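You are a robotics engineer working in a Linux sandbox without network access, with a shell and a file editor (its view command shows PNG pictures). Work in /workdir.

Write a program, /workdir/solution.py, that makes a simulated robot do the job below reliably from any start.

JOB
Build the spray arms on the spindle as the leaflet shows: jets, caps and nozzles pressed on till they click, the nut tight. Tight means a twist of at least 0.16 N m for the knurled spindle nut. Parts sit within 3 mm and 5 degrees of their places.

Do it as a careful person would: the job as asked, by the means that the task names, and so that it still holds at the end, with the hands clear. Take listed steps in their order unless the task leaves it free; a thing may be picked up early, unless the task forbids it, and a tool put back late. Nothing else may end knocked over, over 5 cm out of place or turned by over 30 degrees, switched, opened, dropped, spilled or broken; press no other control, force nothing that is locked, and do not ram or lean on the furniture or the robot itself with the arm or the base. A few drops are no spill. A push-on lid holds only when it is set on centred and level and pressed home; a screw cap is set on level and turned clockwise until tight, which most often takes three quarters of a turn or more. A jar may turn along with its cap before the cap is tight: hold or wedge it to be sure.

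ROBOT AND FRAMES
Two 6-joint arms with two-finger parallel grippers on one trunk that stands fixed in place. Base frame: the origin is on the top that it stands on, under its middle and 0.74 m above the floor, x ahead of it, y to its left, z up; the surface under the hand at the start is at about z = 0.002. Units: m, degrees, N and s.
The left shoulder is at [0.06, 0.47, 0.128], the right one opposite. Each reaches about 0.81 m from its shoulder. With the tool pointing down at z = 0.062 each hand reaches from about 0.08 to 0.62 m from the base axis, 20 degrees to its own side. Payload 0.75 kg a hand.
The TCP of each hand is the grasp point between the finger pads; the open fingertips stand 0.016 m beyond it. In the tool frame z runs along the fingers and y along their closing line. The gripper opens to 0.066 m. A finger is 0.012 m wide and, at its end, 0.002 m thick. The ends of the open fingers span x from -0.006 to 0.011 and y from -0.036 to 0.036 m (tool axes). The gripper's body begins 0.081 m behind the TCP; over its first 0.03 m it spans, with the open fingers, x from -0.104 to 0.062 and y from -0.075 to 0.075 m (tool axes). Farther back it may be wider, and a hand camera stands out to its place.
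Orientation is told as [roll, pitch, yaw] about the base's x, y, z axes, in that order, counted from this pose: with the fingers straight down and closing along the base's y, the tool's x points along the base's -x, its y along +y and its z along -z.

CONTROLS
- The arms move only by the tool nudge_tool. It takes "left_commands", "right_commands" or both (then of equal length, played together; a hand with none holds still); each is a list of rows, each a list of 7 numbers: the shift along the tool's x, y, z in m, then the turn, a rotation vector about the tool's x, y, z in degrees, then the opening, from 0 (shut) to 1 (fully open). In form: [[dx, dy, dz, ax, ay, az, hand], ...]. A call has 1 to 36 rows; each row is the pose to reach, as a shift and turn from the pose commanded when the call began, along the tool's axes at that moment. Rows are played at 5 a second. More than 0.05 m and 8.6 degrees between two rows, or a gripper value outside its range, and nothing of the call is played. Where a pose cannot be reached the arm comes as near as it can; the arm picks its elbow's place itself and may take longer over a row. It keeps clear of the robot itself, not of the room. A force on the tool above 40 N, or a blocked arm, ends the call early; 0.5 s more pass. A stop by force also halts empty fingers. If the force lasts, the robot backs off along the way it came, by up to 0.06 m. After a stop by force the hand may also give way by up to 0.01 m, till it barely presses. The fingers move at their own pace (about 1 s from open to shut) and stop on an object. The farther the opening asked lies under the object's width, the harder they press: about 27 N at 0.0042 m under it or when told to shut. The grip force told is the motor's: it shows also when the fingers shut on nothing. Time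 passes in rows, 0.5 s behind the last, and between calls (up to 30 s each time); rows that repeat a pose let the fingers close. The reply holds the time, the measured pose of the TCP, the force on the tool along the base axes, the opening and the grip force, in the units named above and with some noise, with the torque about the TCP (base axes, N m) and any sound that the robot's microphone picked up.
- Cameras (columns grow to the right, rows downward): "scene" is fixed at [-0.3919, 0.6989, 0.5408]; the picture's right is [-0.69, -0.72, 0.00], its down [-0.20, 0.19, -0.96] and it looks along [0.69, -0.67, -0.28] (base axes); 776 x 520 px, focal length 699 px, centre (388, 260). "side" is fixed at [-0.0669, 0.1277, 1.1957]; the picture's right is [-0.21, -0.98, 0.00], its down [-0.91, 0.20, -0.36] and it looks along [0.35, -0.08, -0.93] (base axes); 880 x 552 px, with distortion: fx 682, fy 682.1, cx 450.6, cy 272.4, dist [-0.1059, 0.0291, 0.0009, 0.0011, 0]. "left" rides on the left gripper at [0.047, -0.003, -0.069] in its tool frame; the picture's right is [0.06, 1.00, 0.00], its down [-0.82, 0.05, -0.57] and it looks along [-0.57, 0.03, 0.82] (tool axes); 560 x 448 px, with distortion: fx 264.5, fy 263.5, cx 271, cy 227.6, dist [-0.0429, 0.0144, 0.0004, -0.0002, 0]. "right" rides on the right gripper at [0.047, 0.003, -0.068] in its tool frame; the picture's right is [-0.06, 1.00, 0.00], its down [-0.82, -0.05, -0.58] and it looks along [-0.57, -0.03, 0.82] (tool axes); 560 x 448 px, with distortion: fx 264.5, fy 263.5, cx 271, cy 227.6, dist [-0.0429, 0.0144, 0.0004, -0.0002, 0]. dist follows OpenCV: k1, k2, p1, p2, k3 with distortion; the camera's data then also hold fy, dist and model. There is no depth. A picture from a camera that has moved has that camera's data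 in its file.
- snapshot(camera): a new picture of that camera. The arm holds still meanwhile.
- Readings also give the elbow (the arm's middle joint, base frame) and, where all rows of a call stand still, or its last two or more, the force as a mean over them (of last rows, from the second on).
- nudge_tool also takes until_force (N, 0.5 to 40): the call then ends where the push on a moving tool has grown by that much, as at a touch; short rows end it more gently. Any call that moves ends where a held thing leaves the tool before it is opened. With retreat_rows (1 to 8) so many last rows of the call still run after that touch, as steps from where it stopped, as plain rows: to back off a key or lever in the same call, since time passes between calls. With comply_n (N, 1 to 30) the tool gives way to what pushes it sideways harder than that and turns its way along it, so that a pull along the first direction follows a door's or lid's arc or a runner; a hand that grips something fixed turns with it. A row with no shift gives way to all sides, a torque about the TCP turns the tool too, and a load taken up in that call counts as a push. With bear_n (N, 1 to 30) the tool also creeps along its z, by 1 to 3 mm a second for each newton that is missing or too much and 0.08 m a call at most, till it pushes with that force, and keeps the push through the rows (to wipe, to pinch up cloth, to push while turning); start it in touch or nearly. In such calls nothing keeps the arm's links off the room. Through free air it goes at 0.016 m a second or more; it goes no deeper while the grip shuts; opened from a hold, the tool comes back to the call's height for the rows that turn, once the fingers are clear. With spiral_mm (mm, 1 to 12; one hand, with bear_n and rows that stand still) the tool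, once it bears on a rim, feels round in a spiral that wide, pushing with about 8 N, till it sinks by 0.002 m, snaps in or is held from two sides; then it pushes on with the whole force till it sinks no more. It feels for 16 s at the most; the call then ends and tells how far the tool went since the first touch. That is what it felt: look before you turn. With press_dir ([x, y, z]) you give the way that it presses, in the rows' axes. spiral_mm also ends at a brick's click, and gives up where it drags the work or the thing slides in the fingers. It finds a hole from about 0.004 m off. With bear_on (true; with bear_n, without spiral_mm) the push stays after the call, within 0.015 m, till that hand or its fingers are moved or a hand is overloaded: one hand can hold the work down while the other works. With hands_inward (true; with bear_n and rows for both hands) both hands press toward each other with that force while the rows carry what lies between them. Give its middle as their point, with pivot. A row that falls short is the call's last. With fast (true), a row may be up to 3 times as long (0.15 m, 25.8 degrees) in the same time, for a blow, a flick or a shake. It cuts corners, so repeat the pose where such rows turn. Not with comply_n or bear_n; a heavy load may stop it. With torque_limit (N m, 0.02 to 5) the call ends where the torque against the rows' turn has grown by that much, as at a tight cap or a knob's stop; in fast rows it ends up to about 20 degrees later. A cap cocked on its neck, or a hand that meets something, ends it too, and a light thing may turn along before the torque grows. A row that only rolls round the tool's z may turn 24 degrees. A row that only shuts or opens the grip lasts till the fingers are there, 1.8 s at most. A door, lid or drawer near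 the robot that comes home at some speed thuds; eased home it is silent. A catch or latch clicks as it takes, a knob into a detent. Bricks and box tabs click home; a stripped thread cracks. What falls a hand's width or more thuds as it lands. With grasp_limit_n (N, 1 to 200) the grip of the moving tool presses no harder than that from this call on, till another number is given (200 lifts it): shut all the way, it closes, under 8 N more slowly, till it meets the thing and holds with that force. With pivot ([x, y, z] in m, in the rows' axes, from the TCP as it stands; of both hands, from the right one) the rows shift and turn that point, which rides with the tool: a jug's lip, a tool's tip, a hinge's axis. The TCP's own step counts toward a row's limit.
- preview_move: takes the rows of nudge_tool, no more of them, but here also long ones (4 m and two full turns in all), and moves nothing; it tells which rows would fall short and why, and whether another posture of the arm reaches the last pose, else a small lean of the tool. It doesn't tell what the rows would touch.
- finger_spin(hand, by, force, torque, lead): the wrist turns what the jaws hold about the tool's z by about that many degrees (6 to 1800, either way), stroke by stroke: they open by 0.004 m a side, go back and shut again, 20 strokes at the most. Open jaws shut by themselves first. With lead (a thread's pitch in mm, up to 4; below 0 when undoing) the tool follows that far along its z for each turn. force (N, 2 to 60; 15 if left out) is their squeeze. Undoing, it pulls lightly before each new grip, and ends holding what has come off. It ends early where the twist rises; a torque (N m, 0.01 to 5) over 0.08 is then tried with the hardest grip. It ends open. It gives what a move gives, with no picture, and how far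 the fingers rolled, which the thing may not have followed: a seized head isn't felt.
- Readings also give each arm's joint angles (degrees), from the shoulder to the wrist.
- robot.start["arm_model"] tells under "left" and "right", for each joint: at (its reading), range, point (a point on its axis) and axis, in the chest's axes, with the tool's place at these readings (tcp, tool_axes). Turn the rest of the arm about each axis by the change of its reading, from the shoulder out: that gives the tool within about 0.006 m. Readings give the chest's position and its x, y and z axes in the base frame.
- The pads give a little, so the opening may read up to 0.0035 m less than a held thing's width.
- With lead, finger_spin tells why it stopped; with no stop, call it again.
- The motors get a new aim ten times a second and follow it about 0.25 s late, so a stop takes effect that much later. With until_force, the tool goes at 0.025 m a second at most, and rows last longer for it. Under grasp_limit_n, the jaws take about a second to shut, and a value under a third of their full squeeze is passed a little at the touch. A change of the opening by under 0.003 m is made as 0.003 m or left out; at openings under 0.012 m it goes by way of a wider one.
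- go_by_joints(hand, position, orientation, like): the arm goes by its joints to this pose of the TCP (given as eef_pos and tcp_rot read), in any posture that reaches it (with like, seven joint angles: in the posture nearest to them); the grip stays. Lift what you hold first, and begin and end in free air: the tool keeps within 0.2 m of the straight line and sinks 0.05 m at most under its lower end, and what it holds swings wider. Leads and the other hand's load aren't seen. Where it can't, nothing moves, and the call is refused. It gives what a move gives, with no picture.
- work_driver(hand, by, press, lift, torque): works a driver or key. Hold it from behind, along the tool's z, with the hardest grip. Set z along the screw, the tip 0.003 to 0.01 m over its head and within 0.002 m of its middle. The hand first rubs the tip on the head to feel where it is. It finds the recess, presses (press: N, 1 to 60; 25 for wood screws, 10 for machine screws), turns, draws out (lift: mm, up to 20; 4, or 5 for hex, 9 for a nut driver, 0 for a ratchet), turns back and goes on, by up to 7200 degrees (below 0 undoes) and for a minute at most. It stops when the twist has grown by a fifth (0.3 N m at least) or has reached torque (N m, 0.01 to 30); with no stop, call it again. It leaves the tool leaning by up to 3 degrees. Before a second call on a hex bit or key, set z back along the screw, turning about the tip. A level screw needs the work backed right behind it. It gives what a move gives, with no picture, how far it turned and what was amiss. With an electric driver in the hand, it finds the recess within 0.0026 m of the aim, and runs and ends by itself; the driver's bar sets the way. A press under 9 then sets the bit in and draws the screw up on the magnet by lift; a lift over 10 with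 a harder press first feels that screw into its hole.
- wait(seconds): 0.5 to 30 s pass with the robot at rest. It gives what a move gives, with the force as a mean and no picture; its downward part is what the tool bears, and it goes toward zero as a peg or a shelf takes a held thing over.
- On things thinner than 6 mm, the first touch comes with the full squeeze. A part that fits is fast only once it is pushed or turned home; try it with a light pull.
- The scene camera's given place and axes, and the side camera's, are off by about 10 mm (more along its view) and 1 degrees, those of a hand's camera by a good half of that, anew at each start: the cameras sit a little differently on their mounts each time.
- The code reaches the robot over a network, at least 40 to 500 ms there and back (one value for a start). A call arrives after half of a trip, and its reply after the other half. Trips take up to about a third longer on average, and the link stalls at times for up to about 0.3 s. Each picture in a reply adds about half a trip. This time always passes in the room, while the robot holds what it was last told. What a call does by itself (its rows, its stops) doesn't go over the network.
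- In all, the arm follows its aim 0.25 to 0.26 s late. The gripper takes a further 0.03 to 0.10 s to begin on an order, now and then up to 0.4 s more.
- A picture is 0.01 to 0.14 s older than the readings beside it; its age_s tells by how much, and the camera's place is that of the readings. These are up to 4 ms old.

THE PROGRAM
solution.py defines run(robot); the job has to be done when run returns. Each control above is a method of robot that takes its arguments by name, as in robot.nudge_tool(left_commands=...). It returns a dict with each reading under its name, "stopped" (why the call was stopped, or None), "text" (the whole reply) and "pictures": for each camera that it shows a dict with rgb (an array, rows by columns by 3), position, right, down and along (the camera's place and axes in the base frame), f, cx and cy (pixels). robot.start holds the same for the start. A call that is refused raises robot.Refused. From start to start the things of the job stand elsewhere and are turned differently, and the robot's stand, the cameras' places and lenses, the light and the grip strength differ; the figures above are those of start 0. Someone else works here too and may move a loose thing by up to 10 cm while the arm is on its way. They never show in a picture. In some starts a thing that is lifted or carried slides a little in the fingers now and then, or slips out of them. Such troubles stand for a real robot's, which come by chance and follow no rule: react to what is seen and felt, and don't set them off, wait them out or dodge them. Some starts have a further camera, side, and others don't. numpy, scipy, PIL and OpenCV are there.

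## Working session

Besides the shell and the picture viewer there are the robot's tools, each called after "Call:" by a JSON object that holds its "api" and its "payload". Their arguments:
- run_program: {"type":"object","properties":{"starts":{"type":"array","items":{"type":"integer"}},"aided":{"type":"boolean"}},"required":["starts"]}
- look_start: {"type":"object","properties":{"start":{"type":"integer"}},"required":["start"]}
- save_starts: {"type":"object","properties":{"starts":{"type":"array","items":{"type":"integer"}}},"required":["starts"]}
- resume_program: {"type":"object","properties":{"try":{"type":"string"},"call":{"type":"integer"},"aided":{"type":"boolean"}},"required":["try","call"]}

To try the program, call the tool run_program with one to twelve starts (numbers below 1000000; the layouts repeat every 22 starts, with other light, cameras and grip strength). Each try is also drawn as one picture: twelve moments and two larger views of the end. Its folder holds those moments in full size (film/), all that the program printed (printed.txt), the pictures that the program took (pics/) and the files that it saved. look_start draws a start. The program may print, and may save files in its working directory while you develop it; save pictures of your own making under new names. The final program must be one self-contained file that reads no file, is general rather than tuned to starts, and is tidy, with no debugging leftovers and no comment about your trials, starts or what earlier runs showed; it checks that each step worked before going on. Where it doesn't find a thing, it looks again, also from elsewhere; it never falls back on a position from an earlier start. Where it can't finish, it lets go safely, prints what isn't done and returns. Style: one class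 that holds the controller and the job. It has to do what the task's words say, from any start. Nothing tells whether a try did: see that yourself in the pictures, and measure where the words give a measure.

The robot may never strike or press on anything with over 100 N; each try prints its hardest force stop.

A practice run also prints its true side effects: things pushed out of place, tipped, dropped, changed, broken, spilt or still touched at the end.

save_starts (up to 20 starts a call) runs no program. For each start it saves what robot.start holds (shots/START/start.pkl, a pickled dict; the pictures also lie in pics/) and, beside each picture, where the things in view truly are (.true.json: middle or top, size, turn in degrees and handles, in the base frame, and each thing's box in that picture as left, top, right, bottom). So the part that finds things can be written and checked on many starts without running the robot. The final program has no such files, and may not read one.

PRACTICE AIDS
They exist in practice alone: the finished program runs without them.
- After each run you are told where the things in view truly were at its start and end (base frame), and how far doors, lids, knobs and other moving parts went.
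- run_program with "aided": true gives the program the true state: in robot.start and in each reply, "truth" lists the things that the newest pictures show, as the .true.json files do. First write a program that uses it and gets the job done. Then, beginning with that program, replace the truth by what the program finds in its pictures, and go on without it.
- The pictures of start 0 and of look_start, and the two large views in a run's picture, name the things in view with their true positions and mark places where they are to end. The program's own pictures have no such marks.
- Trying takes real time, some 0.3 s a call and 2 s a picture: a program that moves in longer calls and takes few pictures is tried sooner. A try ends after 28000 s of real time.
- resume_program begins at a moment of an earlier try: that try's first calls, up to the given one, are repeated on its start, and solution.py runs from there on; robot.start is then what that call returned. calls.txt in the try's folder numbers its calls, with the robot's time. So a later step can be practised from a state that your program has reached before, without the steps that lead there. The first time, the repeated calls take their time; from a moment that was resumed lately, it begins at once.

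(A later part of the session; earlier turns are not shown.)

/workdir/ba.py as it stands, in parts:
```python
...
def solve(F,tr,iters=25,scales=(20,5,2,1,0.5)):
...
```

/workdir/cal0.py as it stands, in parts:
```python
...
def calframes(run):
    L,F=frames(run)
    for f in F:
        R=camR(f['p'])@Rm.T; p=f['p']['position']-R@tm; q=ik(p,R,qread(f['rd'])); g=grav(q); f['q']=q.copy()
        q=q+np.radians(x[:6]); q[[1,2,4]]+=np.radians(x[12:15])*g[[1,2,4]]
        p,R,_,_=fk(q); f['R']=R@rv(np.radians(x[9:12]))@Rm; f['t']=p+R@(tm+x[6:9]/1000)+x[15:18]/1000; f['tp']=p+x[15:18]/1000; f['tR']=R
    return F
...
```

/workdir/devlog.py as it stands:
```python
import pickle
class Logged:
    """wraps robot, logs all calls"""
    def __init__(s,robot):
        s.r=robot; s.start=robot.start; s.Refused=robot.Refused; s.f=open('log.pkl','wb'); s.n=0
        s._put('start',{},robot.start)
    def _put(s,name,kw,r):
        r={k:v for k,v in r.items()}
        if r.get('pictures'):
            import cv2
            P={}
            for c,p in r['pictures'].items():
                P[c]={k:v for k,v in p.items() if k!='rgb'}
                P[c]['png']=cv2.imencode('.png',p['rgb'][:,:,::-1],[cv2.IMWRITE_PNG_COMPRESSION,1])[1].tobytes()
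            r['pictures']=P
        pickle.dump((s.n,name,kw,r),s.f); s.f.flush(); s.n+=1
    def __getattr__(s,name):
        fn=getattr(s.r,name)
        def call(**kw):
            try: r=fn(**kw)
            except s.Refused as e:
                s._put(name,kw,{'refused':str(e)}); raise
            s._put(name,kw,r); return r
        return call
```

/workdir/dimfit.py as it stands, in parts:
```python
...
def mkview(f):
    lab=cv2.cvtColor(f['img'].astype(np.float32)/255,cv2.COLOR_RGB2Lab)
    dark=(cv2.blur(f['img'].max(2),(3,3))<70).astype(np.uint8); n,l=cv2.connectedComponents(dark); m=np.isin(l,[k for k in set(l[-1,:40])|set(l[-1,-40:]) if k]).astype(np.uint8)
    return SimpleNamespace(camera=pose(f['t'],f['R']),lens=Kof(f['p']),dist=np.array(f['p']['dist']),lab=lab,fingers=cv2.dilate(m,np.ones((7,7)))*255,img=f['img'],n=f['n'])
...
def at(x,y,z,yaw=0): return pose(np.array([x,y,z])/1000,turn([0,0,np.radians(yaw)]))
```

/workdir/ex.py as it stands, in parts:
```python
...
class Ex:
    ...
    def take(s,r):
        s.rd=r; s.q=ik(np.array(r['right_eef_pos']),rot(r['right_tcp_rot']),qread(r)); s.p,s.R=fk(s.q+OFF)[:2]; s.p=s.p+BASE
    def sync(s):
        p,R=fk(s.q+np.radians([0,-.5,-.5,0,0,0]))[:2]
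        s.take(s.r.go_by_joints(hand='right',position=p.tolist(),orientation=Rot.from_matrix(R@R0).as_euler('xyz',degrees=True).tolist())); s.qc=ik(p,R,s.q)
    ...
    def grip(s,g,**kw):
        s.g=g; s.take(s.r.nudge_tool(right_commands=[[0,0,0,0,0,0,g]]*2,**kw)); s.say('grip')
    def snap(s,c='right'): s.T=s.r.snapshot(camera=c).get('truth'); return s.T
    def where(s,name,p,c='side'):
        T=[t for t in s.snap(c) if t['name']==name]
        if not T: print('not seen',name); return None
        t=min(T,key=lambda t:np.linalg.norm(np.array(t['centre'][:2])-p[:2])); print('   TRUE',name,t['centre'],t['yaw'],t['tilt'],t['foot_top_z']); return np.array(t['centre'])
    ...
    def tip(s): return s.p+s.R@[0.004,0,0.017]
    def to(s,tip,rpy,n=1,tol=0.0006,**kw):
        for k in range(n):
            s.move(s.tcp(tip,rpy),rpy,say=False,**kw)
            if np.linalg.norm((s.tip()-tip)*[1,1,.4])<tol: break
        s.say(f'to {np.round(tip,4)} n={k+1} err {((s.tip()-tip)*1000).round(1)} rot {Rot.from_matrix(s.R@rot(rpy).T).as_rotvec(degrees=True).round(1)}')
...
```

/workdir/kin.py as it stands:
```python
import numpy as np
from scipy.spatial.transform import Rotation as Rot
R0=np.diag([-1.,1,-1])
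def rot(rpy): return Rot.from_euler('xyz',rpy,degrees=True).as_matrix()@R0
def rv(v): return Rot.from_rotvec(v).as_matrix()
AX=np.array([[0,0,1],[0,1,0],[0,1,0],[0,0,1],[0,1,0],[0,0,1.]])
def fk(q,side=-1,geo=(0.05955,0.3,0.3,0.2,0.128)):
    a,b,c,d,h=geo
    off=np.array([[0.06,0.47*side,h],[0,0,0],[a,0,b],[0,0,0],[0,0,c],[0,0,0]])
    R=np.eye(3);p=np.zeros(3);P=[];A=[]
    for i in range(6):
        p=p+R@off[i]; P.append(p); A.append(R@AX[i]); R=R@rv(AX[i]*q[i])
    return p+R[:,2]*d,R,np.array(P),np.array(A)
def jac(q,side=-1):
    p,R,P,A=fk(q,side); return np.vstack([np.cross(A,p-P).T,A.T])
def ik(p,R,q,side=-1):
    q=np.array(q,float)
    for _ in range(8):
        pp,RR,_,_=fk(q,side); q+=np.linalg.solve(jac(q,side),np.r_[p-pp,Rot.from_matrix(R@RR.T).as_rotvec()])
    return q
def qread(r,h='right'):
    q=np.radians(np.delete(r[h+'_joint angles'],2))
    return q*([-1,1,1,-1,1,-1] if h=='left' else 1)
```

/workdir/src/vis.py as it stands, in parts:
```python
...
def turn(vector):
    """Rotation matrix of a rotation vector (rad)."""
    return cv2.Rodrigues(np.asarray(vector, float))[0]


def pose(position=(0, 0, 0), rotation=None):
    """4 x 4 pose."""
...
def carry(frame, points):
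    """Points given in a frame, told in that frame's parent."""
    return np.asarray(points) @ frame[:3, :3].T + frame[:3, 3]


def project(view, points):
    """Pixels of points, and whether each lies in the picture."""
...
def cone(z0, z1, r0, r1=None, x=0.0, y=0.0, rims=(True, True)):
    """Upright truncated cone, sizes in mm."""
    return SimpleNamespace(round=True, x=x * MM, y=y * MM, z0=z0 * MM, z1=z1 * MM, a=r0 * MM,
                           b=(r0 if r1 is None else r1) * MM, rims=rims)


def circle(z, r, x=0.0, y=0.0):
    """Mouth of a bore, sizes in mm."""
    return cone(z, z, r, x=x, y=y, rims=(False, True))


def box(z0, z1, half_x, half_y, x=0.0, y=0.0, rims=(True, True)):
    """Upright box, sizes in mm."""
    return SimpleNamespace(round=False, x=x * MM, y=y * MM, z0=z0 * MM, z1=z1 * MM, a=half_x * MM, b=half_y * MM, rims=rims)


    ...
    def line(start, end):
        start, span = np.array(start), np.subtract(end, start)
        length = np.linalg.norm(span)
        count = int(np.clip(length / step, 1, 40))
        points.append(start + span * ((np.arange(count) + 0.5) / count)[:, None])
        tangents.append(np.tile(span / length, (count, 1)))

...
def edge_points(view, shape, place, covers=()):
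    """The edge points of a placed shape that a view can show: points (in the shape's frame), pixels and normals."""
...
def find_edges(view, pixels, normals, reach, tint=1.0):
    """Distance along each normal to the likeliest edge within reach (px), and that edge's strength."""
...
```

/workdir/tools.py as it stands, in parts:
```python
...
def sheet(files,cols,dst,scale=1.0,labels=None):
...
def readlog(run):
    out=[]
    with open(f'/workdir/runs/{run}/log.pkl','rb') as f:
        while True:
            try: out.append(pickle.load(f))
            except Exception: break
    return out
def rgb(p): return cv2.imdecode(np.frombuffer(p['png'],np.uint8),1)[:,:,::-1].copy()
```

```bash
cd /workdir; head -24 runs/010*/printed.txt | cut -c1-200; python3 -c "
from tools import *
L=readlog('010_start0')
ims=[(n,rgb(r['pictures']['right'])[:,:,::-1]) for n,name,kw,r in L if r.get('pictures') and 'right' in r['pictures']]
ims=ims[-11:]
sheet([i[130:330,170:370] for n,i in ims],4,'tmp/a.png',2,[n for n,i in ims])
"
```

```text
2 to [ 0.281 -0.062  0.19 ] n=1 err [ 0.1  0.3 -2.4] rot [-0.2  0.2  0.3] [-6.2, -12.7, -5.8] 0.0592 0.0 []
3 to [ 0.281 -0.062  0.12 ] n=1 err [-0.9 -0.1 -2.5] rot [-0.3  0.2  0.1] [0.0, 1.4, 4.1] 0.0592 0.1 []
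4 to [ 0.281 -0.062  0.12 ] n=1 err [ 0.9 -1.3 -4. ] rot [-0.4  0.1 -0.2] [2.7, 7.7, -3.1] 0.0392 0.1 []
5 to [ 0.281 -0.062  0.05 ] n=1 err [-1.6  0.5 -1.9] rot [-0.4  0.2 -0. ] [2.5, 1.8, 4.7] 0.0392 0.1 []
   TRUE flushing cap [0.281, -0.062, 0.01] -111.0 0 [0.002, 0.019]
9 to [ 0.281 -0.062  0.04 ] n=2 err [-1.2  0.3 -2.5] rot [-0.3  0.2  0.2] [5.6, 11.6, -3.1] 0.0392 0.2 []
12 to [ 0.281 -0.062  0.008] n=2 err [-0.4  0.2 -1. ] rot [-0.3  0.2  0.1] [4.9, 10.6, -4.6] 0.0392 0.1 []
14 grip [4.5, 8.4, 0.9] 0.0202 27.6 []
16 to [ 0.281 -0.062  0.05 ] n=1 err [ 1.7  0.4 -0.6] rot [-0.3  0.  -0. ] [0.4, 0.9, -6.2] 0.0203 27.0 []
18 to [ 0.281 -0.062  0.12 ] n=1 err [-0.7  0.2 -0.7] rot [-0.1  0.2 -0.2] [1.5, 3.0, -5.9] 0.0203 26.9 []
19 to [ 0.345 -0.086  0.12 ] n=1 err [ 1.9  0.4 -3.3] rot [-0.3  0.1 -0.3] [-8.3, -11.3, -3.3] 0.0203 26.9 []
25 to [ 0.345 -0.086  0.093] n=5 err [ 0.8 -0.2 -0.4] rot [-0.2  0.  -0.2] [1.3, 2.8, -4.7] 0.0203 27.0 []
   TRUE flushing cap [0.347, -0.086, 0.097] -111.0 0 [0.088, 0.105]
28 to [ 0.345 -0.086  0.086] n=1 err [-0.8 -0.2 -1.7] rot [-0.   0.2  0.1] [1.0, 1.0, 5.0] 0.0203 27.1 []
   TRUE flushing cap [0.345, -0.087, 0.088] -110.0 0 [0.079, 0.096]
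30 to [ 0.345 -0.086  0.082] n=1 err [-0.4  0.2  1.6] rot [0.3 0.  0.1] [4.6, 6.0, 14.1] 0.0203 27.0 []
   TRUE flushing cap [0.346, -0.086, 0.087] -110.0 1 [0.079, 0.096]
32 to [ 0.345 -0.086  0.078] n=1 err [1.1 1.  4.6] rot [ 0.6 -0.3  0.1] [1.8, 2.5, 13.9] 0.0203 27.2 []
   TRUE flushing cap [0.347, -0.085, 0.087] -110.0 5 [0.077, 0.096]
34 to [ 0.345 -0.086  0.074] n=1 err [2.4 1.7 7.9] rot [ 0.8 -0.8  0.1] [4.1, 3.3, 16.5] 0.0203 26.5 []
   TRUE flushing cap [0.348, -0.085, 0.086] -109.0 9 [0.076, 0.096]
36 to [ 0.345 -0.086  0.07 ] n=1 err [ 2.7  2.5 10.2] rot [ 1.  -0.9 -0. ] [1.8, 2.2, 17.8] 0.0205 27.1 []
   TRUE flushing cap [0.348, -0.084, 0.085] -109.0 18 [0.073, 0.097]
38 to [ 0.345 -0.086  0.066] n=1 err [ 2.1  2.6 11.7] rot [ 1.1 -0.8  0.1] [2.2, 2.2, 19.4] 0.0205 26.7 []
```

View /workdir/tmp/a.png

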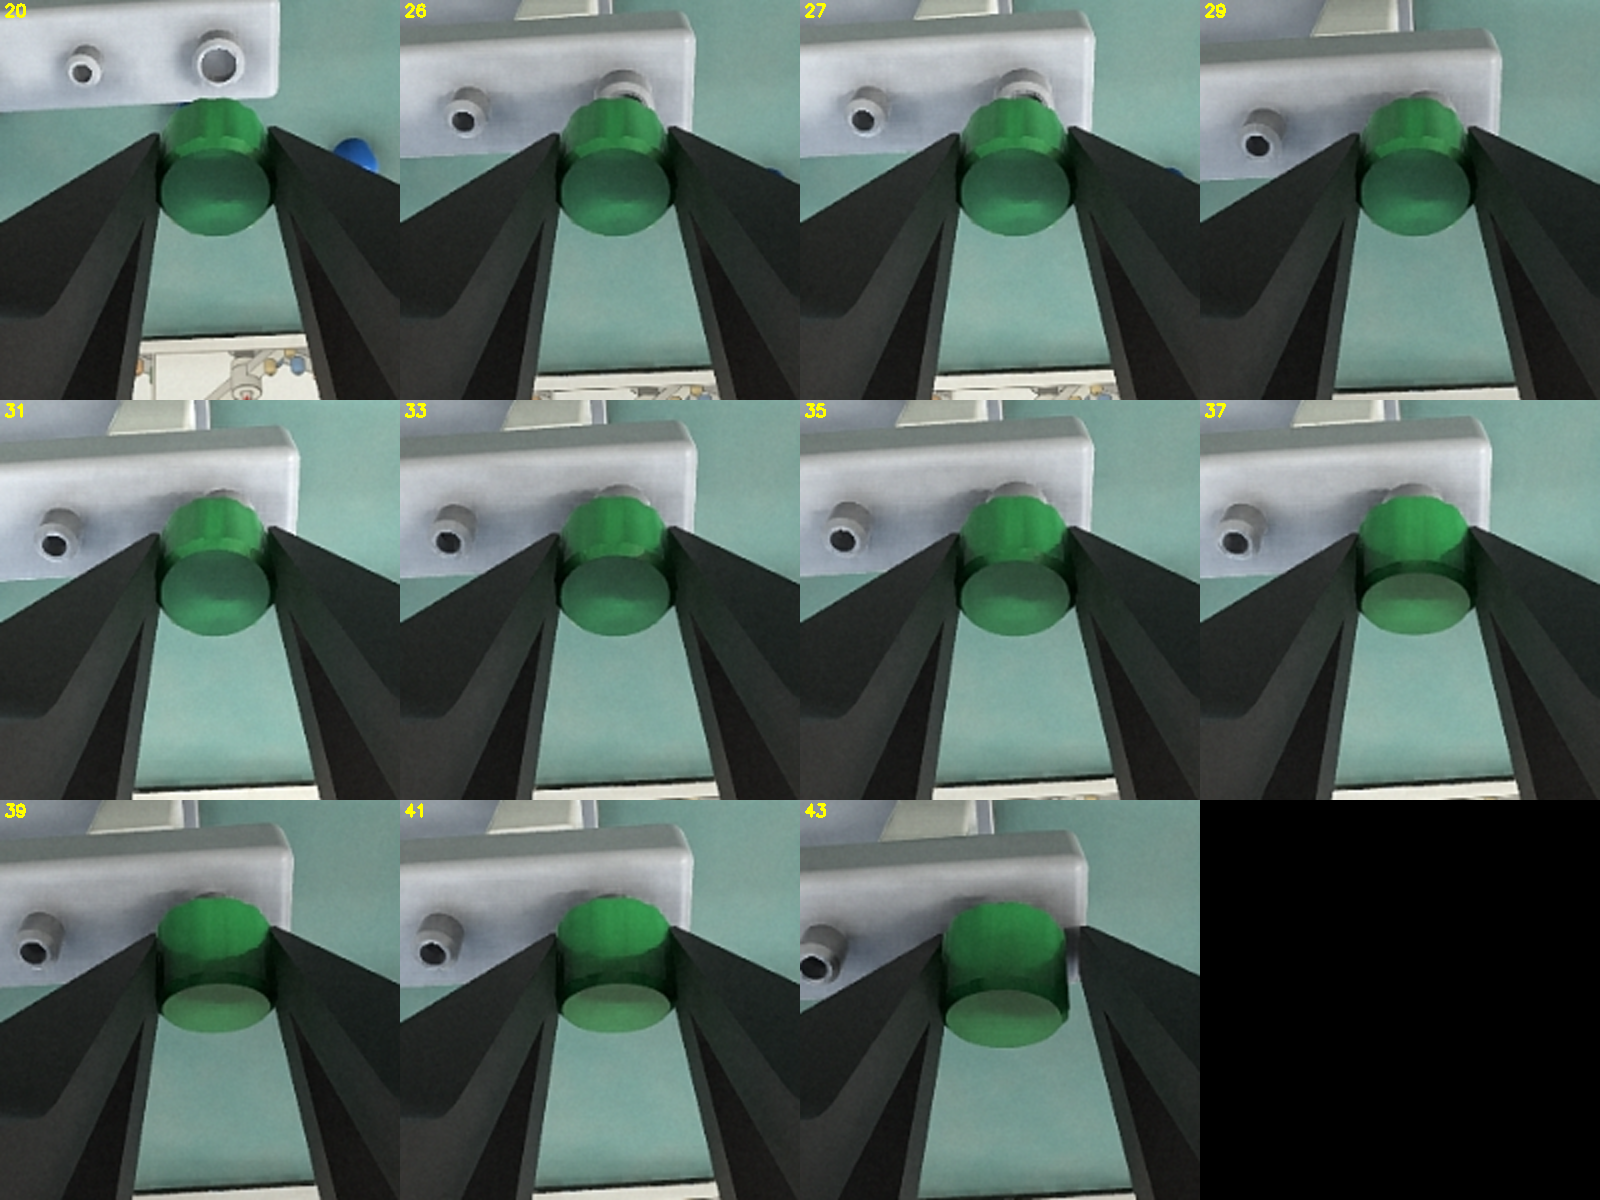

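```bash
cd /workdir; sed -n '74,80p;98,106p' runs/010*/calls.txt; cat > solution.py <<'EOF'
import sys,pickle; sys.path.insert(0,'/workdir')
from ex import *
def run(robot):
    e=Ex(robot); e.g=0; e.sync(); S=np.array([.343,-.2302,0]); A=[0,0,0]; name='flushing cap'
    P=np.array([.345,-.086,0])
    e.to(P+[0,0,.089],A,3); e.where(name,P,'right')
    t=e.rd['clock']
    e.take(e.r.nudge_tool(right_commands=[[0,0,0,0,0,0,0]]*5,bear_n=20,spiral_mm=3)); print(e.rd['text'],e.rd['clock']-t); print(e.tip())
    e.where(name,P,'right')
    e.sync(); e.grip(0.6); e.snap(); e.to(P+[0,0,.12],A); e.where(name,P,'right'); e.where('wash arm',S)
EOF
```

```text
74 67.8 s snapshot
75 69.5 s nudge_tool
76 70.4 s go_by_joints
77 72.8 s nudge_tool
78 74.1 s nudge_tool
79 75.7 s nudge_tool
80 77.0 s nudge_tool
98 92.0 s nudge_tool
99 93.0 s nudge_tool
100 93.9 s nudge_tool
101 94.1 s snapshot
102 94.6 s snapshot
103 95.8 s nudge_tool
104 96.1 s snapshot
105 97.1 s nudge_tool
106 97.3 s snapshot
```

Call:
{"api": "resume_program", "payload": {"try": "010_start0", "call": 100, "aided": true}}

```text
start 0: the program ran to its end; ended at 116 s after 13 calls; force stops 0; side effects: none; picture: runs/011_start0/film.png
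truly, at the start (base frame, m): bearing ring middle [0.211, -0.231, 0.007], turned -126.0 degrees; wash arm middle [0.475, -0.066, 0.015], turned -91.0 degrees; spacer sleeve middle [0.293, -0.477, 0.013], turned -52.0 degrees; bearing ring middle [0.238, -0.326, 0.008], turned 7.0 degrees; rinse arm middle [0.475, -0.368, 0.017], turned -92.0 degrees; thrust washer middle [0.236, -0.405, 0.007], turned 174.0 degrees; drive jet middle [0.211, -0.075, 0.009], turned 97.0 degrees; wash jet middle [0.394, -0.095, 0.011], turned 148.0 degrees; wash jet middle [0.303, -0.006, 0.011], turned -33.0 degrees; wash jet middle [0.419, -0.028, 0.011], turned 136.0 degrees; wash jet middle [0.421, -0.24, 0.011], turned 100.0 degrees; drive jet middle [0.357, 0.043, 0.011], turned 156.0 degrees; flushing cap middle [0.422, -0.303, 0.01], turned -104.0 degrees; flushing cap middle [0.281, -0.062, 0.01], turned -111.0 degrees; rinse nozzle middle [0.249, -0.512, 0.011], turned -17.0 degrees; rinse nozzle middle [0.163, -0.159, 0.009], turned 106.0 degrees
truly, at the end (base frame, m): bearing ring middle [0.211, -0.231, 0.007], turned -126.0 degrees; wash arm middle [0.342, -0.23, 0.067], turned -88.0 degrees; spacer sleeve middle [0.293, -0.477, 0.013], turned -52.0 degrees; bearing ring middle [0.342, -0.23, 0.048], turned 0.0 degrees; rinse arm middle [0.475, -0.368, 0.017], turned -92.0 degrees; thrust washer middle [0.236, -0.405, 0.007], turned 174.0 degrees; drive jet middle [0.211, -0.075, 0.009], turned 97.0 degrees; wash jet middle [0.394, -0.095, 0.011], turned 148.0 degrees; wash jet middle [0.303, -0.006, 0.011], turned -33.0 degrees; wash jet middle [0.419, -0.028, 0.011], turned 136.0 degrees; wash jet middle [0.421, -0.24, 0.011], turned 100.0 degrees; drive jet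 middle [0.357, 0.043, 0.011], turned 156.0 degrees; flushing cap middle [0.422, -0.303, 0.01], turned -104.0 degrees; flushing cap middle [0.341, -0.084, 0.084], turned -108.0 degrees; rinse nozzle middle [0.249, -0.512, 0.011], turned -17.0 degrees; rinse nozzle middle [0.163, -0.159, 0.009], turned 106.0 degrees
4 to [ 0.345 -0.086  0.089] n=3 err [-0.3 -1.4 -1.5] rot [-0.1  0.   0. ] [11.6, 13.3, -1.4] 0.0203 26.6 []
   TRUE flushing cap [0.345, -0.088, 0.091] -111.0 0 [0.083, 0.099]
clock: 110.8
left_eef_pos: [0.3009, 0.4706, 0.3247]
left_tcp_rot: [0.1, 0.7, 0.0]
left_ft_force: [0.1, -0.7, 0.0]
left_mean force: [0.0, 0.01, -0.05]
left_torque: [0.02, 0.01, -0.03]
left_gripper_width: 0.0661
left_gripper_force: 0.0
left_joint angles: [-0.1, -19.1, 0.0, 90.9, -0.1, 108.8, -0.2]
left_elbow: [0.018, 0.47, 0.4311]
right_eef_pos: [0.3468, -0.086, 0.0961]
right_tcp_rot: [2.6, -0.4, -1.1]
right_ft_force: [-5.8, -7.1, -2.0]
right_mean force: [2.26, 3.34, 10.91]
right_torque: [0.27, -0.12, -0.01]
right_gripper_width: 0.0203
right_gripper_force: 26.8
right_joint angles: [52.7, 25.1, 0.0, 80.1, 1.3, 72.5, 53.4]
right_elbow: [0.17, -0.3261, 0.3741]
right joints allow a turn about the tool's z of: [120.0, -220.0]
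the right tool went since the first touch: [-0.0001, 0.0027, -0.0059]
chest position: [-0.0, -0.0002, 0.128]
chest axes: [[1.0, 0.0, 0.0], [0.0, 1.0, 0.0], [0.0, 0.0, 1.0]]
stopped in row 5 (right hand): it sank and bears again, or is held from two sides; the commanded pose is now the measured one 13.099999999999994
[ 0.345 -0.084  0.078]
   TRUE flushing cap [0.344, -0.085, 0.084] -107.0 29 [0.07, 0.097]
9 grip [-3.6, -3.5, 0.0] 0.0394 0.0 []
11 to [ 0.345 -0.086  0.12 ] n=1 err [-0.1 -0.5 -2.1] rot [-0.1  0.  -0.2] [-9.2, -10.0, -2.6] 0.0394 0.1 []
   TRUE flushing cap [0.341, -0.084, 0.084] -108.0 25 [0.07, 0.097]
   TRUE wash arm [0.342, -0.23, 0.067] -88.0 0 [0.054, 0.08]
```

```bash
cd /workdir
cat fric.py; grep -c . runs/007*/printed.txt; head -70 runs/007*/printed.txt | cut -c1-150
```

```text
from ba import *
from kin import *
from cal0 import grav
import sys
L=readlog(sys.argv[1]); rows=[]
for n,name,kw,r in L[1:]:
    if name=='go_by_joints': P=np.array(kw['position']); R=rot(kw['orientation'])
    elif name=='nudge_tool':
        w=np.array(kw['right_commands'][-1]); P=P+R@w[:3]; R=R@rv(np.radians(w[3:6]))
    elif name!='wait': continue
    q=ik(np.array(r['right_eef_pos']),rot(r['right_tcp_rot']),qread(r)); qc=ik(P,R,q)
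    tau=jac(q).T@np.r_[r['right_ft_force'],r['right_torque']]
    rows.append(np.r_[np.degrees(qc-q),tau,grav(q),np.degrees(q)])
A=np.array(rows); dq=np.diff(A[:,18:],axis=0,prepend=A[:1,18:])
for j in range(6):
    M=np.c_[A[:,6+j],A[:,12+j],np.ones(len(A))]; c=np.linalg.lstsq(M,A[:,j],rcond=None)[0]
    m=np.abs(dq[:,j])>0.6
    M2=np.c_[np.sign(dq[:,j]),A[:,12+j],np.ones(len(A)),np.sign(dq[:,j])*abs(A[:,12+j])][m]; c2=np.linalg.lstsq(M2,A[m,j],rcond=None)[0]
    print(j,'e vs tau,g,1',c,'res',(M@c-A[:,j]).std().round(3),'| e vs sign,g,1,sign*g',c2,(M2@c2-A[m,j]).std().round(3),'tau',(A[m,6+j]*np.sign(dq[m,j])).mean().round(2),A[:,12+j].min().round(2),A[:,12+j].max().round(2))
im=np.full((800,1500,3),255,np.uint8)
for j in range(6):
    ox,oy=(j%3)*500,(j//3)*400+200
    cv2.line(im,(ox,oy),(ox+480,oy),(200,200,200))
    for v in (-1,-.5,.5,1): cv2.line(im,(ox,oy-int(v*150)),(ox+480,oy-int(v*150)),(235,235,235)); cv2.putText(im,str(v),(ox,oy-int(v*150)),0,.4,(0,0,0))
    xs=A[:,12+j] if j in(1,2) else np.arange(len(A)); lo,hi=xs.min(),xs.max(); cv2.putText(im,f'j{j} {lo:.1f}..{hi:.1f}',(ox+50,oy-180),0,.5,(0,0,0))
    for k in range(len(A)):
        c=(0,0,255) if dq[k,j]>0.15 else (255,0,0) if dq[k,j]<-0.15 else (150,150,150)
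        cv2.circle(im,(int(ox+30+440*(xs[k]-lo)/(hi-lo)),int(oy-150*A[k,j])),5 if abs(dq[k,j])>1.5 else 2,c,-1)
cv2.imwrite('tmp/a.png',im)
42
2 to [ 0.335 -0.382  0.19 ] n=1 err [-0.2  0.4 -0.7] None [0.6, 0.6, 4.5] 0.0661 0.0 []
3 to [ 0.238 -0.326  0.19 ] n=1 err [ 0.   0.3 -0.4] None [7.0, 3.7, 2.0] 0.0529 0.0 []
4 to [ 0.238 -0.326  0.05 ] n=1 err [-0.1  0.2  1.9] None [1.0, -0.2, 5.2] 0.0529 0.0 []
   TRUE bearing ring [0.238, -0.326, 0.008] 7.0 0 [0.002, 0.014]
8 to [ 0.238 -0.326  0.04 ] n=2 err [0.6 0.4 0.8] None [1.4, 1.2, 4.0] 0.0529 0.1 []
10 to [ 0.238 -0.326  0.004] n=1 err [-0.5 -0.   1.3] None [0.4, 1.3, 5.7] 0.0529 0.1 []
12 grip None [2.0, 2.6, 4.4] 0.0322 26.7 []
14 to [ 0.238 -0.326  0.05 ] n=1 err [ 1.  -0.3 -0.3] None [1.2, 1.5, -7.7] 0.0322 27.1 []
16 to [ 0.238 -0.326  0.19 ] n=1 err [ 1.7  1.2 -0.9] None [2.3, 0.2, -5.2] 0.0317 27.3 []
17 to [ 0.343 -0.23   0.19 ] n=1 err [-0.1 -0.3 -1.1] None [-7.8, -6.0, -4.5] 0.0317 27.3 []
21 to [ 0.343 -0.23   0.172] n=3 err [-0.3  0.2 -0.8] None [-1.5, 0.4, -5.7] 0.0317 26.8 []
   TRUE bearing ring [0.343, -0.23, 0.176] 2.0 0 [0.17, 0.182]
26 to [ 0.343 -0.23   0.16 ] n=3 err [-0.2 -0.2  0.2] None [5.7, 4.4, -1.9] 0.0317 27.2 []
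28 to [ 0.343 -0.23   0.14 ] n=1 err [-0.   0.6 19.2] stopped in row 1 (right hand): the force on the tool changed by as much as was asked; the comman
   TRUE bearing ring [0.343, -0.23, 0.164] 2.0 1 [0.158, 0.17]
31 to [ 0.343 -0.23   0.085] n=1 err [-0.2  0.5 70.6] stopped in row 4 (right hand): the force on the tool changed by as much as was asked; the comman
   TRUE bearing ring [0.343, -0.23, 0.161] 2.0 1 [0.154, 0.167]
34 grip None [-1.8, -1.1, -0.6] 0.0466 0.0 ['heard: thud']
   TRUE bearing ring [0.342, -0.23, 0.048] 0.0 0 [0.042, 0.054]
Traceback (most recent call last):
  File "solution.py", line 9, in run
    e.grip(0.7); e.snap(); e.where('bearing ring',S,'right'); e.to(S+[0,0,.19],A)
                                                              ~~~~^^^^^^^^^^^^^^^
  File "/workdir/ex.py", line 51, in to
    s.move(s.tcp(tip,rpy),rpy,say=False,**kw)
    ~~~~~~^^^^^^^^^^^^^^^^^^^^^^^^^^^^^^^^^^^
  File "/workdir/ex.py", line 32, in move
    s.take(s.r.nudge_tool(right_commands=rows+[rows[-1]]*hold,**kw)); s.qc=q+e
           ~~~~~~~~~~~~~~^^^^^^^^^^^^^^^^^^^^^^^^^^^^^^^^^^^^^^^^^^
  File "/workdir/devlog.py", line 20, in call
    try: r=fn(**kw)
           ~~^^^^^^
Refused: row 1 steps farther than a row can; nothing moved
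```

```bash
cd /workdir; python3 -c "
from tools import *
L=readlog('010_start0')
for n,name,kw,r in L[5:8]:
    if r.get('pictures'): print({k:v for k,v in r['pictures']['right'].items() if k!='png'})
    else: print({k:v for k,v in r.items() if k not in('text','truth')})
" | cut -c1-1200
cat > solution.py <<'EOF'
import sys,pickle; sys.path.insert(0,'/workdir')
from ex import *
def run(robot):
    e=Ex(robot); e.sync(); A=[0,0,0]
    e.to([.3,-.38,.2],A); e.to([.345,-.1,.2],A); e.to([.345,-.1,.1],A); e.sync(); out=[]
    def cmd(qn,hold=0):
        pc,Rc=fk(e.qc)[:2]; pp,RR=fk(qn)[:2]
        e.take(e.r.nudge_tool(right_commands=[list(Rc.T@(pp-pc))+list(Rot.from_matrix(Rc.T@RR).as_rotvec(degrees=True))+[1]]*(1+hold))); e.qc=qn
        out.append((qn.copy(),e.q.copy(),e.rd['clock'],e.rd['right_ft_force'],e.rd['right_torque']))
    q0=e.qc.copy(); d=np.radians([1,1,1,1,1,1])
    for k in range(4): cmd(q0)
    seq=list(np.arange(0,1.5,.06))+[1.5]*5+list(np.arange(1.5,-1.5,-.06))+[-1.5]*5+list(np.arange(-1.5,1.5,.2))
    for a in seq: cmd(q0+d*a)
    for k in range(8): cmd(q0-d*1.5); cmd(q0+d*0.8)
    pickle.dump(out,open('out.pkl','wb'))
EOF
```

```text
{'stopped': None, 'clock': 77.0, 'left_eef_pos': [0.3009, 0.4706, 0.3247], 'left_tcp_rot': [0.0, 0.7, 0.0], 'left_ft_force': [0.1, -0.7, 0.0], 'left_torque': [0.01, 0.0, -0.02], 'left_gripper_width': 0.0661, 'left_gripper_force': 0.1, 'left_joint angles': [-0.1, -19.1, 0.0, 90.9, -0.1, 108.8, -0.2], 'left_elbow': [0.018, 0.47, 0.4311], 'right_eef_pos': [0.2818, -0.0629, 0.0661], 'right_tcp_rot': [-0.3, 1.1, -2.2], 'right_ft_force': [2.5, 1.8, 4.7], 'right_torque': [-0.18, 0.2, -0.01], 'right_gripper_width': 0.0392, 'right_gripper_force': 0.1, 'right_joint angles': [61.1, 26.1, 0.0, 84.5, 1.0, 70.2, 62.9], 'right_elbow':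 [0.1499, -0.308, 0.3712], "right joints allow a turn about the tool's z of": [110.0, -230.0], 'chest position': [-0.0, -0.0002, 0.128], 'chest axes': [[1.0, 0.0, 0.0], [0.0, 1.0, 0.0], [0.0, 0.0, 1.0]], 'pictures': {}}
{'position': array([ 0.2352, -0.0582,  0.1339]), 'right': array([ 0.0988,  0.9951, -0.0089]), 'down': array([ 0.8253, -0.077 ,  0.5594]), 'along': array([ 0.556 , -0.0626, -0.8289]), 'f': 264.5, 'cx': 271.0, 'cy': 227.6, 'fy': 263.5, 'dist': array([-0.0429,  0.0144,  0.0004, -0.0002,  0.    ]), 'model': 'radial', 'age_s': 0.127}
{'position': array([ 0.2352, -0.0582,  0.1338]), 'right': array([ 0.0988,  0.9951, -0.0091]), 'down': array([ 0.8253, -0.0769,  0.5594]), 'along': array([ 0.5559, -0.0627, -0.8289]), 'f': 264.5, 'cx': 271.0, 'cy': 227.6, 'fy': 263.5, 'dist': array([-0.0429,  0.0144,  0.0004, -0.0002,  0.    ]), 'model': 'radial', 'age_s': 0.132}
```

Call:
{"api": "run_program", "payload": {"starts": [0]}}

```text
start 0: the program crashed; ended at 108 s after 110 calls; force stops 0; side effects: none; picture: runs/012_start0/film.png
truly, at the start (base frame, m): bearing ring middle [0.211, -0.231, 0.007], turned -126.0 degrees; wash arm middle [0.475, -0.066, 0.015], turned -91.0 degrees; spacer sleeve middle [0.293, -0.477, 0.013], turned -52.0 degrees; bearing ring middle [0.238, -0.326, 0.008], turned 7.0 degrees; rinse arm middle [0.475, -0.368, 0.017], turned -92.0 degrees; thrust washer middle [0.236, -0.405, 0.007], turned 174.0 degrees; drive jet middle [0.211, -0.075, 0.009], turned 97.0 degrees; wash jet middle [0.394, -0.095, 0.011], turned 148.0 degrees; wash jet middle [0.303, -0.006, 0.011], turned -33.0 degrees; wash jet middle [0.419, -0.028, 0.011], turned 136.0 degrees; wash jet middle [0.421, -0.24, 0.011], turned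 100.0 degrees; drive jet middle [0.357, 0.043, 0.011], turned 156.0 degrees; flushing cap middle [0.422, -0.303, 0.01], turned -104.0 degrees; flushing cap middle [0.281, -0.062, 0.01], turned -111.0 degrees; rinse nozzle middle [0.249, -0.512, 0.011], turned -17.0 degrees; rinse nozzle middle [0.163, -0.159, 0.009], turned 106.0 degrees
truly, at the end (base frame, m): bearing ring middle [0.211, -0.231, 0.007], turned -126.0 degrees; wash arm middle [0.475, -0.066, 0.015], turned -91.0 degrees; spacer sleeve middle [0.293, -0.477, 0.013], turned -52.0 degrees; bearing ring middle [0.238, -0.326, 0.008], turned 7.0 degrees; rinse arm middle [0.475, -0.368, 0.017], turned -92.0 degrees; thrust washer middle [0.236, -0.405, 0.007], turned 174.0 degrees; drive jet middle [0.211, -0.075, 0.009], turned 97.0 degrees; wash jet middle [0.394, -0.095, 0.011], turned 148.0 degrees; wash jet middle [0.303, -0.006, 0.011], turned -33.0 degrees; wash jet middle [0.419, -0.028, 0.011], turned 136.0 degrees; wash jet middle [0.421, -0.24, 0.011], turned 100.0 degrees; drive jet middle [0.357, 0.043, 0.011], turned 156.0 degrees; flushing cap middle [0.422, -0.303, 0.01], turned -104.0 degrees; flushing cap middle [0.281, -0.062, 0.01], turned -111.0 degrees; rinse nozzle middle [0.249, -0.512, 0.011], turned -17.0 degrees; rinse nozzle middle [0.163, -0.159, 0.009], turned 106.0 degrees
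2 to [ 0.3  -0.38  0.2 ] n=1 err [ 0.1  0.2 -1.2] rot [-0.   0.3  0.2] [8.5, 2.4, 4.0] 0.0661 0.0 []
3 to [ 0.345 -0.1    0.2  ] n=1 err [-2.3  1.5 -1.4] rot [-0.2 -0.1  0.1] [-8.3, -12.7, -6.6] 0.0661 0.0 []
4 to [ 0.345 -0.1    0.1  ] n=1 err [-0.4 -0.1 -1.2] rot [-0.3  0.3  0. ] [0.6, 0.9, 4.8] 0.0661 0.0 []
Traceback (most recent call last):
  File "solution.py", line 14, in run
    for k in range(8): cmd(q0-d*1.5); cmd(q0+d*0.8)
                       ~~~^^^^^^^^^^
  File "solution.py", line 8, in cmd
    e.take(e.r.nudge_tool(right_commands=[list(Rc.T@(pp-pc))+list(Rot.from_matrix(Rc.T@RR).as_rotvec(degrees=True))+[1]]*(1+hold))); e.qc=qn
           ~~~~~~~~~~~~~~^^^^^^^^^^^^^^^^^^^^^^^^^^^^^^^^^^^^^^^^^^^^^^^^^^^^^^^^^^^^^^^^^^^^^^^^^^^^^^^^^^^^^^^^^^^^^^^^^^^^^^^^^
  File "/workdir/devlog.py", line 20, in call
    try: r=fn(**kw)
           ~~^^^^^^
Refused: row 1 steps farther than a row can; nothing moved
```

```bash
cd /workdir; cat > stair.py <<'EOF'
from ba import *
from kin import *
import sys
L=readlog(sys.argv[1]); rows=[]
for n,name,kw,r in L[1:]:
    if 'refused' in r: break
    if name=='go_by_joints': P=np.array(kw['position']); R=rot(kw['orientation'])
    elif name=='nudge_tool':
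        w=np.array(kw['right_commands'][-1]); P=P+R@w[:3]; R=R@rv(np.radians(w[3:6]))
    elif name!='wait': continue
    q=ik(np.array(r['right_eef_pos']),rot(r['right_tcp_rot']),qread(r)); qc=ik(P,R,q)
    rows.append(np.r_[np.degrees(qc),np.degrees(q),P*1000,np.array(r['right_eef_pos'])*1000])
A=np.array(rows)[int(sys.argv[2]):]
im=np.full((1000,1500,3),255,np.uint8)
for j in range(6):
    ox,oy=(j%3)*500,(j//3)*500+250; c=A[0,j]
    for v in np.arange(-2,2.1,.5): cv2.line(im,(ox,oy-int(v*100)),(ox+480,oy-int(v*100)),(235,235,235)); cv2.putText(im,str(v),(ox,oy-int(v*100)),0,.4,(0,0,0))
    for k in range(len(A)):
        x=int(ox+30+440*k/len(A)); cv2.circle(im,(x,int(oy-100*(A[k,j]-c))),1,(0,0,0),-1); cv2.circle(im,(x,int(oy-100*(A[k,6+j]-c))),2,(0,0,255),-1)
cv2.imwrite('tmp/a.png',im)
EOF
python3 stair.py 012_start0 4
```

```text
(no output)
```

View /workdir/tmp/a.png

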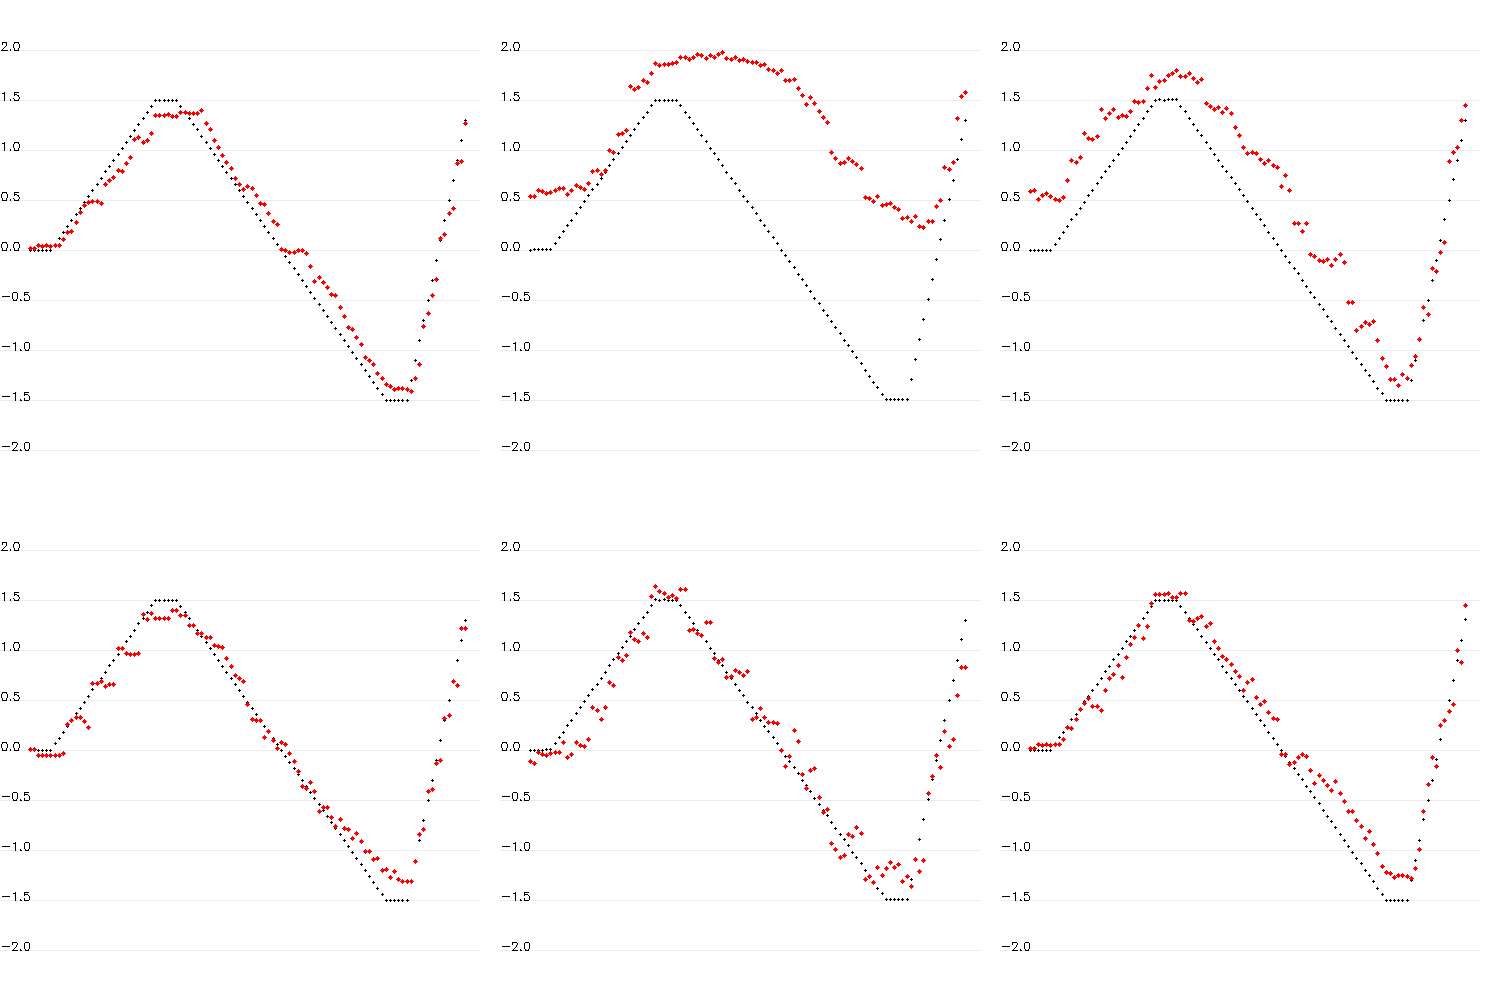

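```bash
cd /workdir
cat >> src/vis.py <<'EOF'


def fit_shape(views, shape, place, doubt, reaches, covers=(), tint=1.0):
    """Move a shape till its edges lie on those in the views.

    doubt holds how far off the given place may be: three lengths and three angles, along and about its parent's axes.
    Returns the new place and the share of the shape's edge points that found an edge there.
    """
    state, share = np.zeros(6), 0.0
    weight = np.diag(1 / np.square(doubt))

    def placed(change):
        return pose(place[:3, 3] + change[:3], turn(change[3:]) @ place[:3, :3])

    for reach in reaches:
        slopes, gaps, strengths = [], [], []
        for view in views:
            points, pixels, normals = edge_points(view, shape, placed(state), covers)
            if len(points) < 4:
                continue
            gap, strength = find_edges(view, pixels, normals, reach, tint)
            moved = [project(view, carry(placed(state + 1e-5 * unit), points))[0] for unit in np.eye(6)]
            slopes.append(((np.array(moved) - pixels) * normals).sum(2).T / 1e-5)
            gaps.append(gap)
            strengths.append(strength)
        if not gaps:
            return place, 0.0
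        slope, gap, strength = np.vstack(slopes), np.concatenate(gaps), np.concatenate(strengths)
        trust = np.clip((strength - 1.5) / 8, 0, 1)
        step = np.zeros(6)
        for scale in np.geomspace(reach, max(reach / 4, 0.4), 6):
            pull = trust / (1 + ((gap - slope @ step) / scale) ** 2) / max(scale, 1) ** 2
            step = np.linalg.solve(slope.T @ (slope * pull[:, None]) + weight, slope.T @ (pull * gap) - weight @ state)
        state += step
        share = np.mean((np.abs(gap - slope @ step) < 0.8) & (strength > 2.5))
    return placed(state), share
EOF
cat > models.py <<'EOF'
from dimfit import *
WST=(48,80,112)
WASH=[box(0,16,13.5,161.5),cone(0,26,21.5),circle(26,6.5)]+[s for y in WST for k in(-1,1) for s in (cone(16,26,4.2,y=k*y),circle(26,2,y=k*y))]+[s for k in (-1,1) for s in (cone(16,26,6.2,y=k*144.5),circle(26,4.3,y=k*144.5))]
CAP=[cone(0,16,10.7)]
EOF
cat > t1.py <<'EOF'
from models import *
F=calframes('010_start0'); V={f['n']:mkview(f) for f in F}; print(V.keys())
D=np.array([.002,.002,.002,.005,.005,.02])
pl,sh=fit_shape([V[20]],WASH,at(342.4,-230.1,54,-1),D,(6,4,2,1.5)); print(pl[:3,3],sh)
cv2.imwrite('tmp/a.png',np.vstack([cv2.resize(V[20].img[90:230,40:360,::-1],None,fx=5,fy=5,interpolation=cv2.INTER_CUBIC),cv2.resize(V[26].img[120:260,40:360,::-1],None,fx=5,fy=5,interpolation=cv2.INTER_CUBIC)]))
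EOF
python3 t1.py
```

```text
dict_keys([6, 7, 10, 13, 15, 17, 20, 26, 27, 29, 31, 33, 35, 37, 39, 41, 43])
[ 0.343 -0.229  0.054] 0.6015325670498084
```

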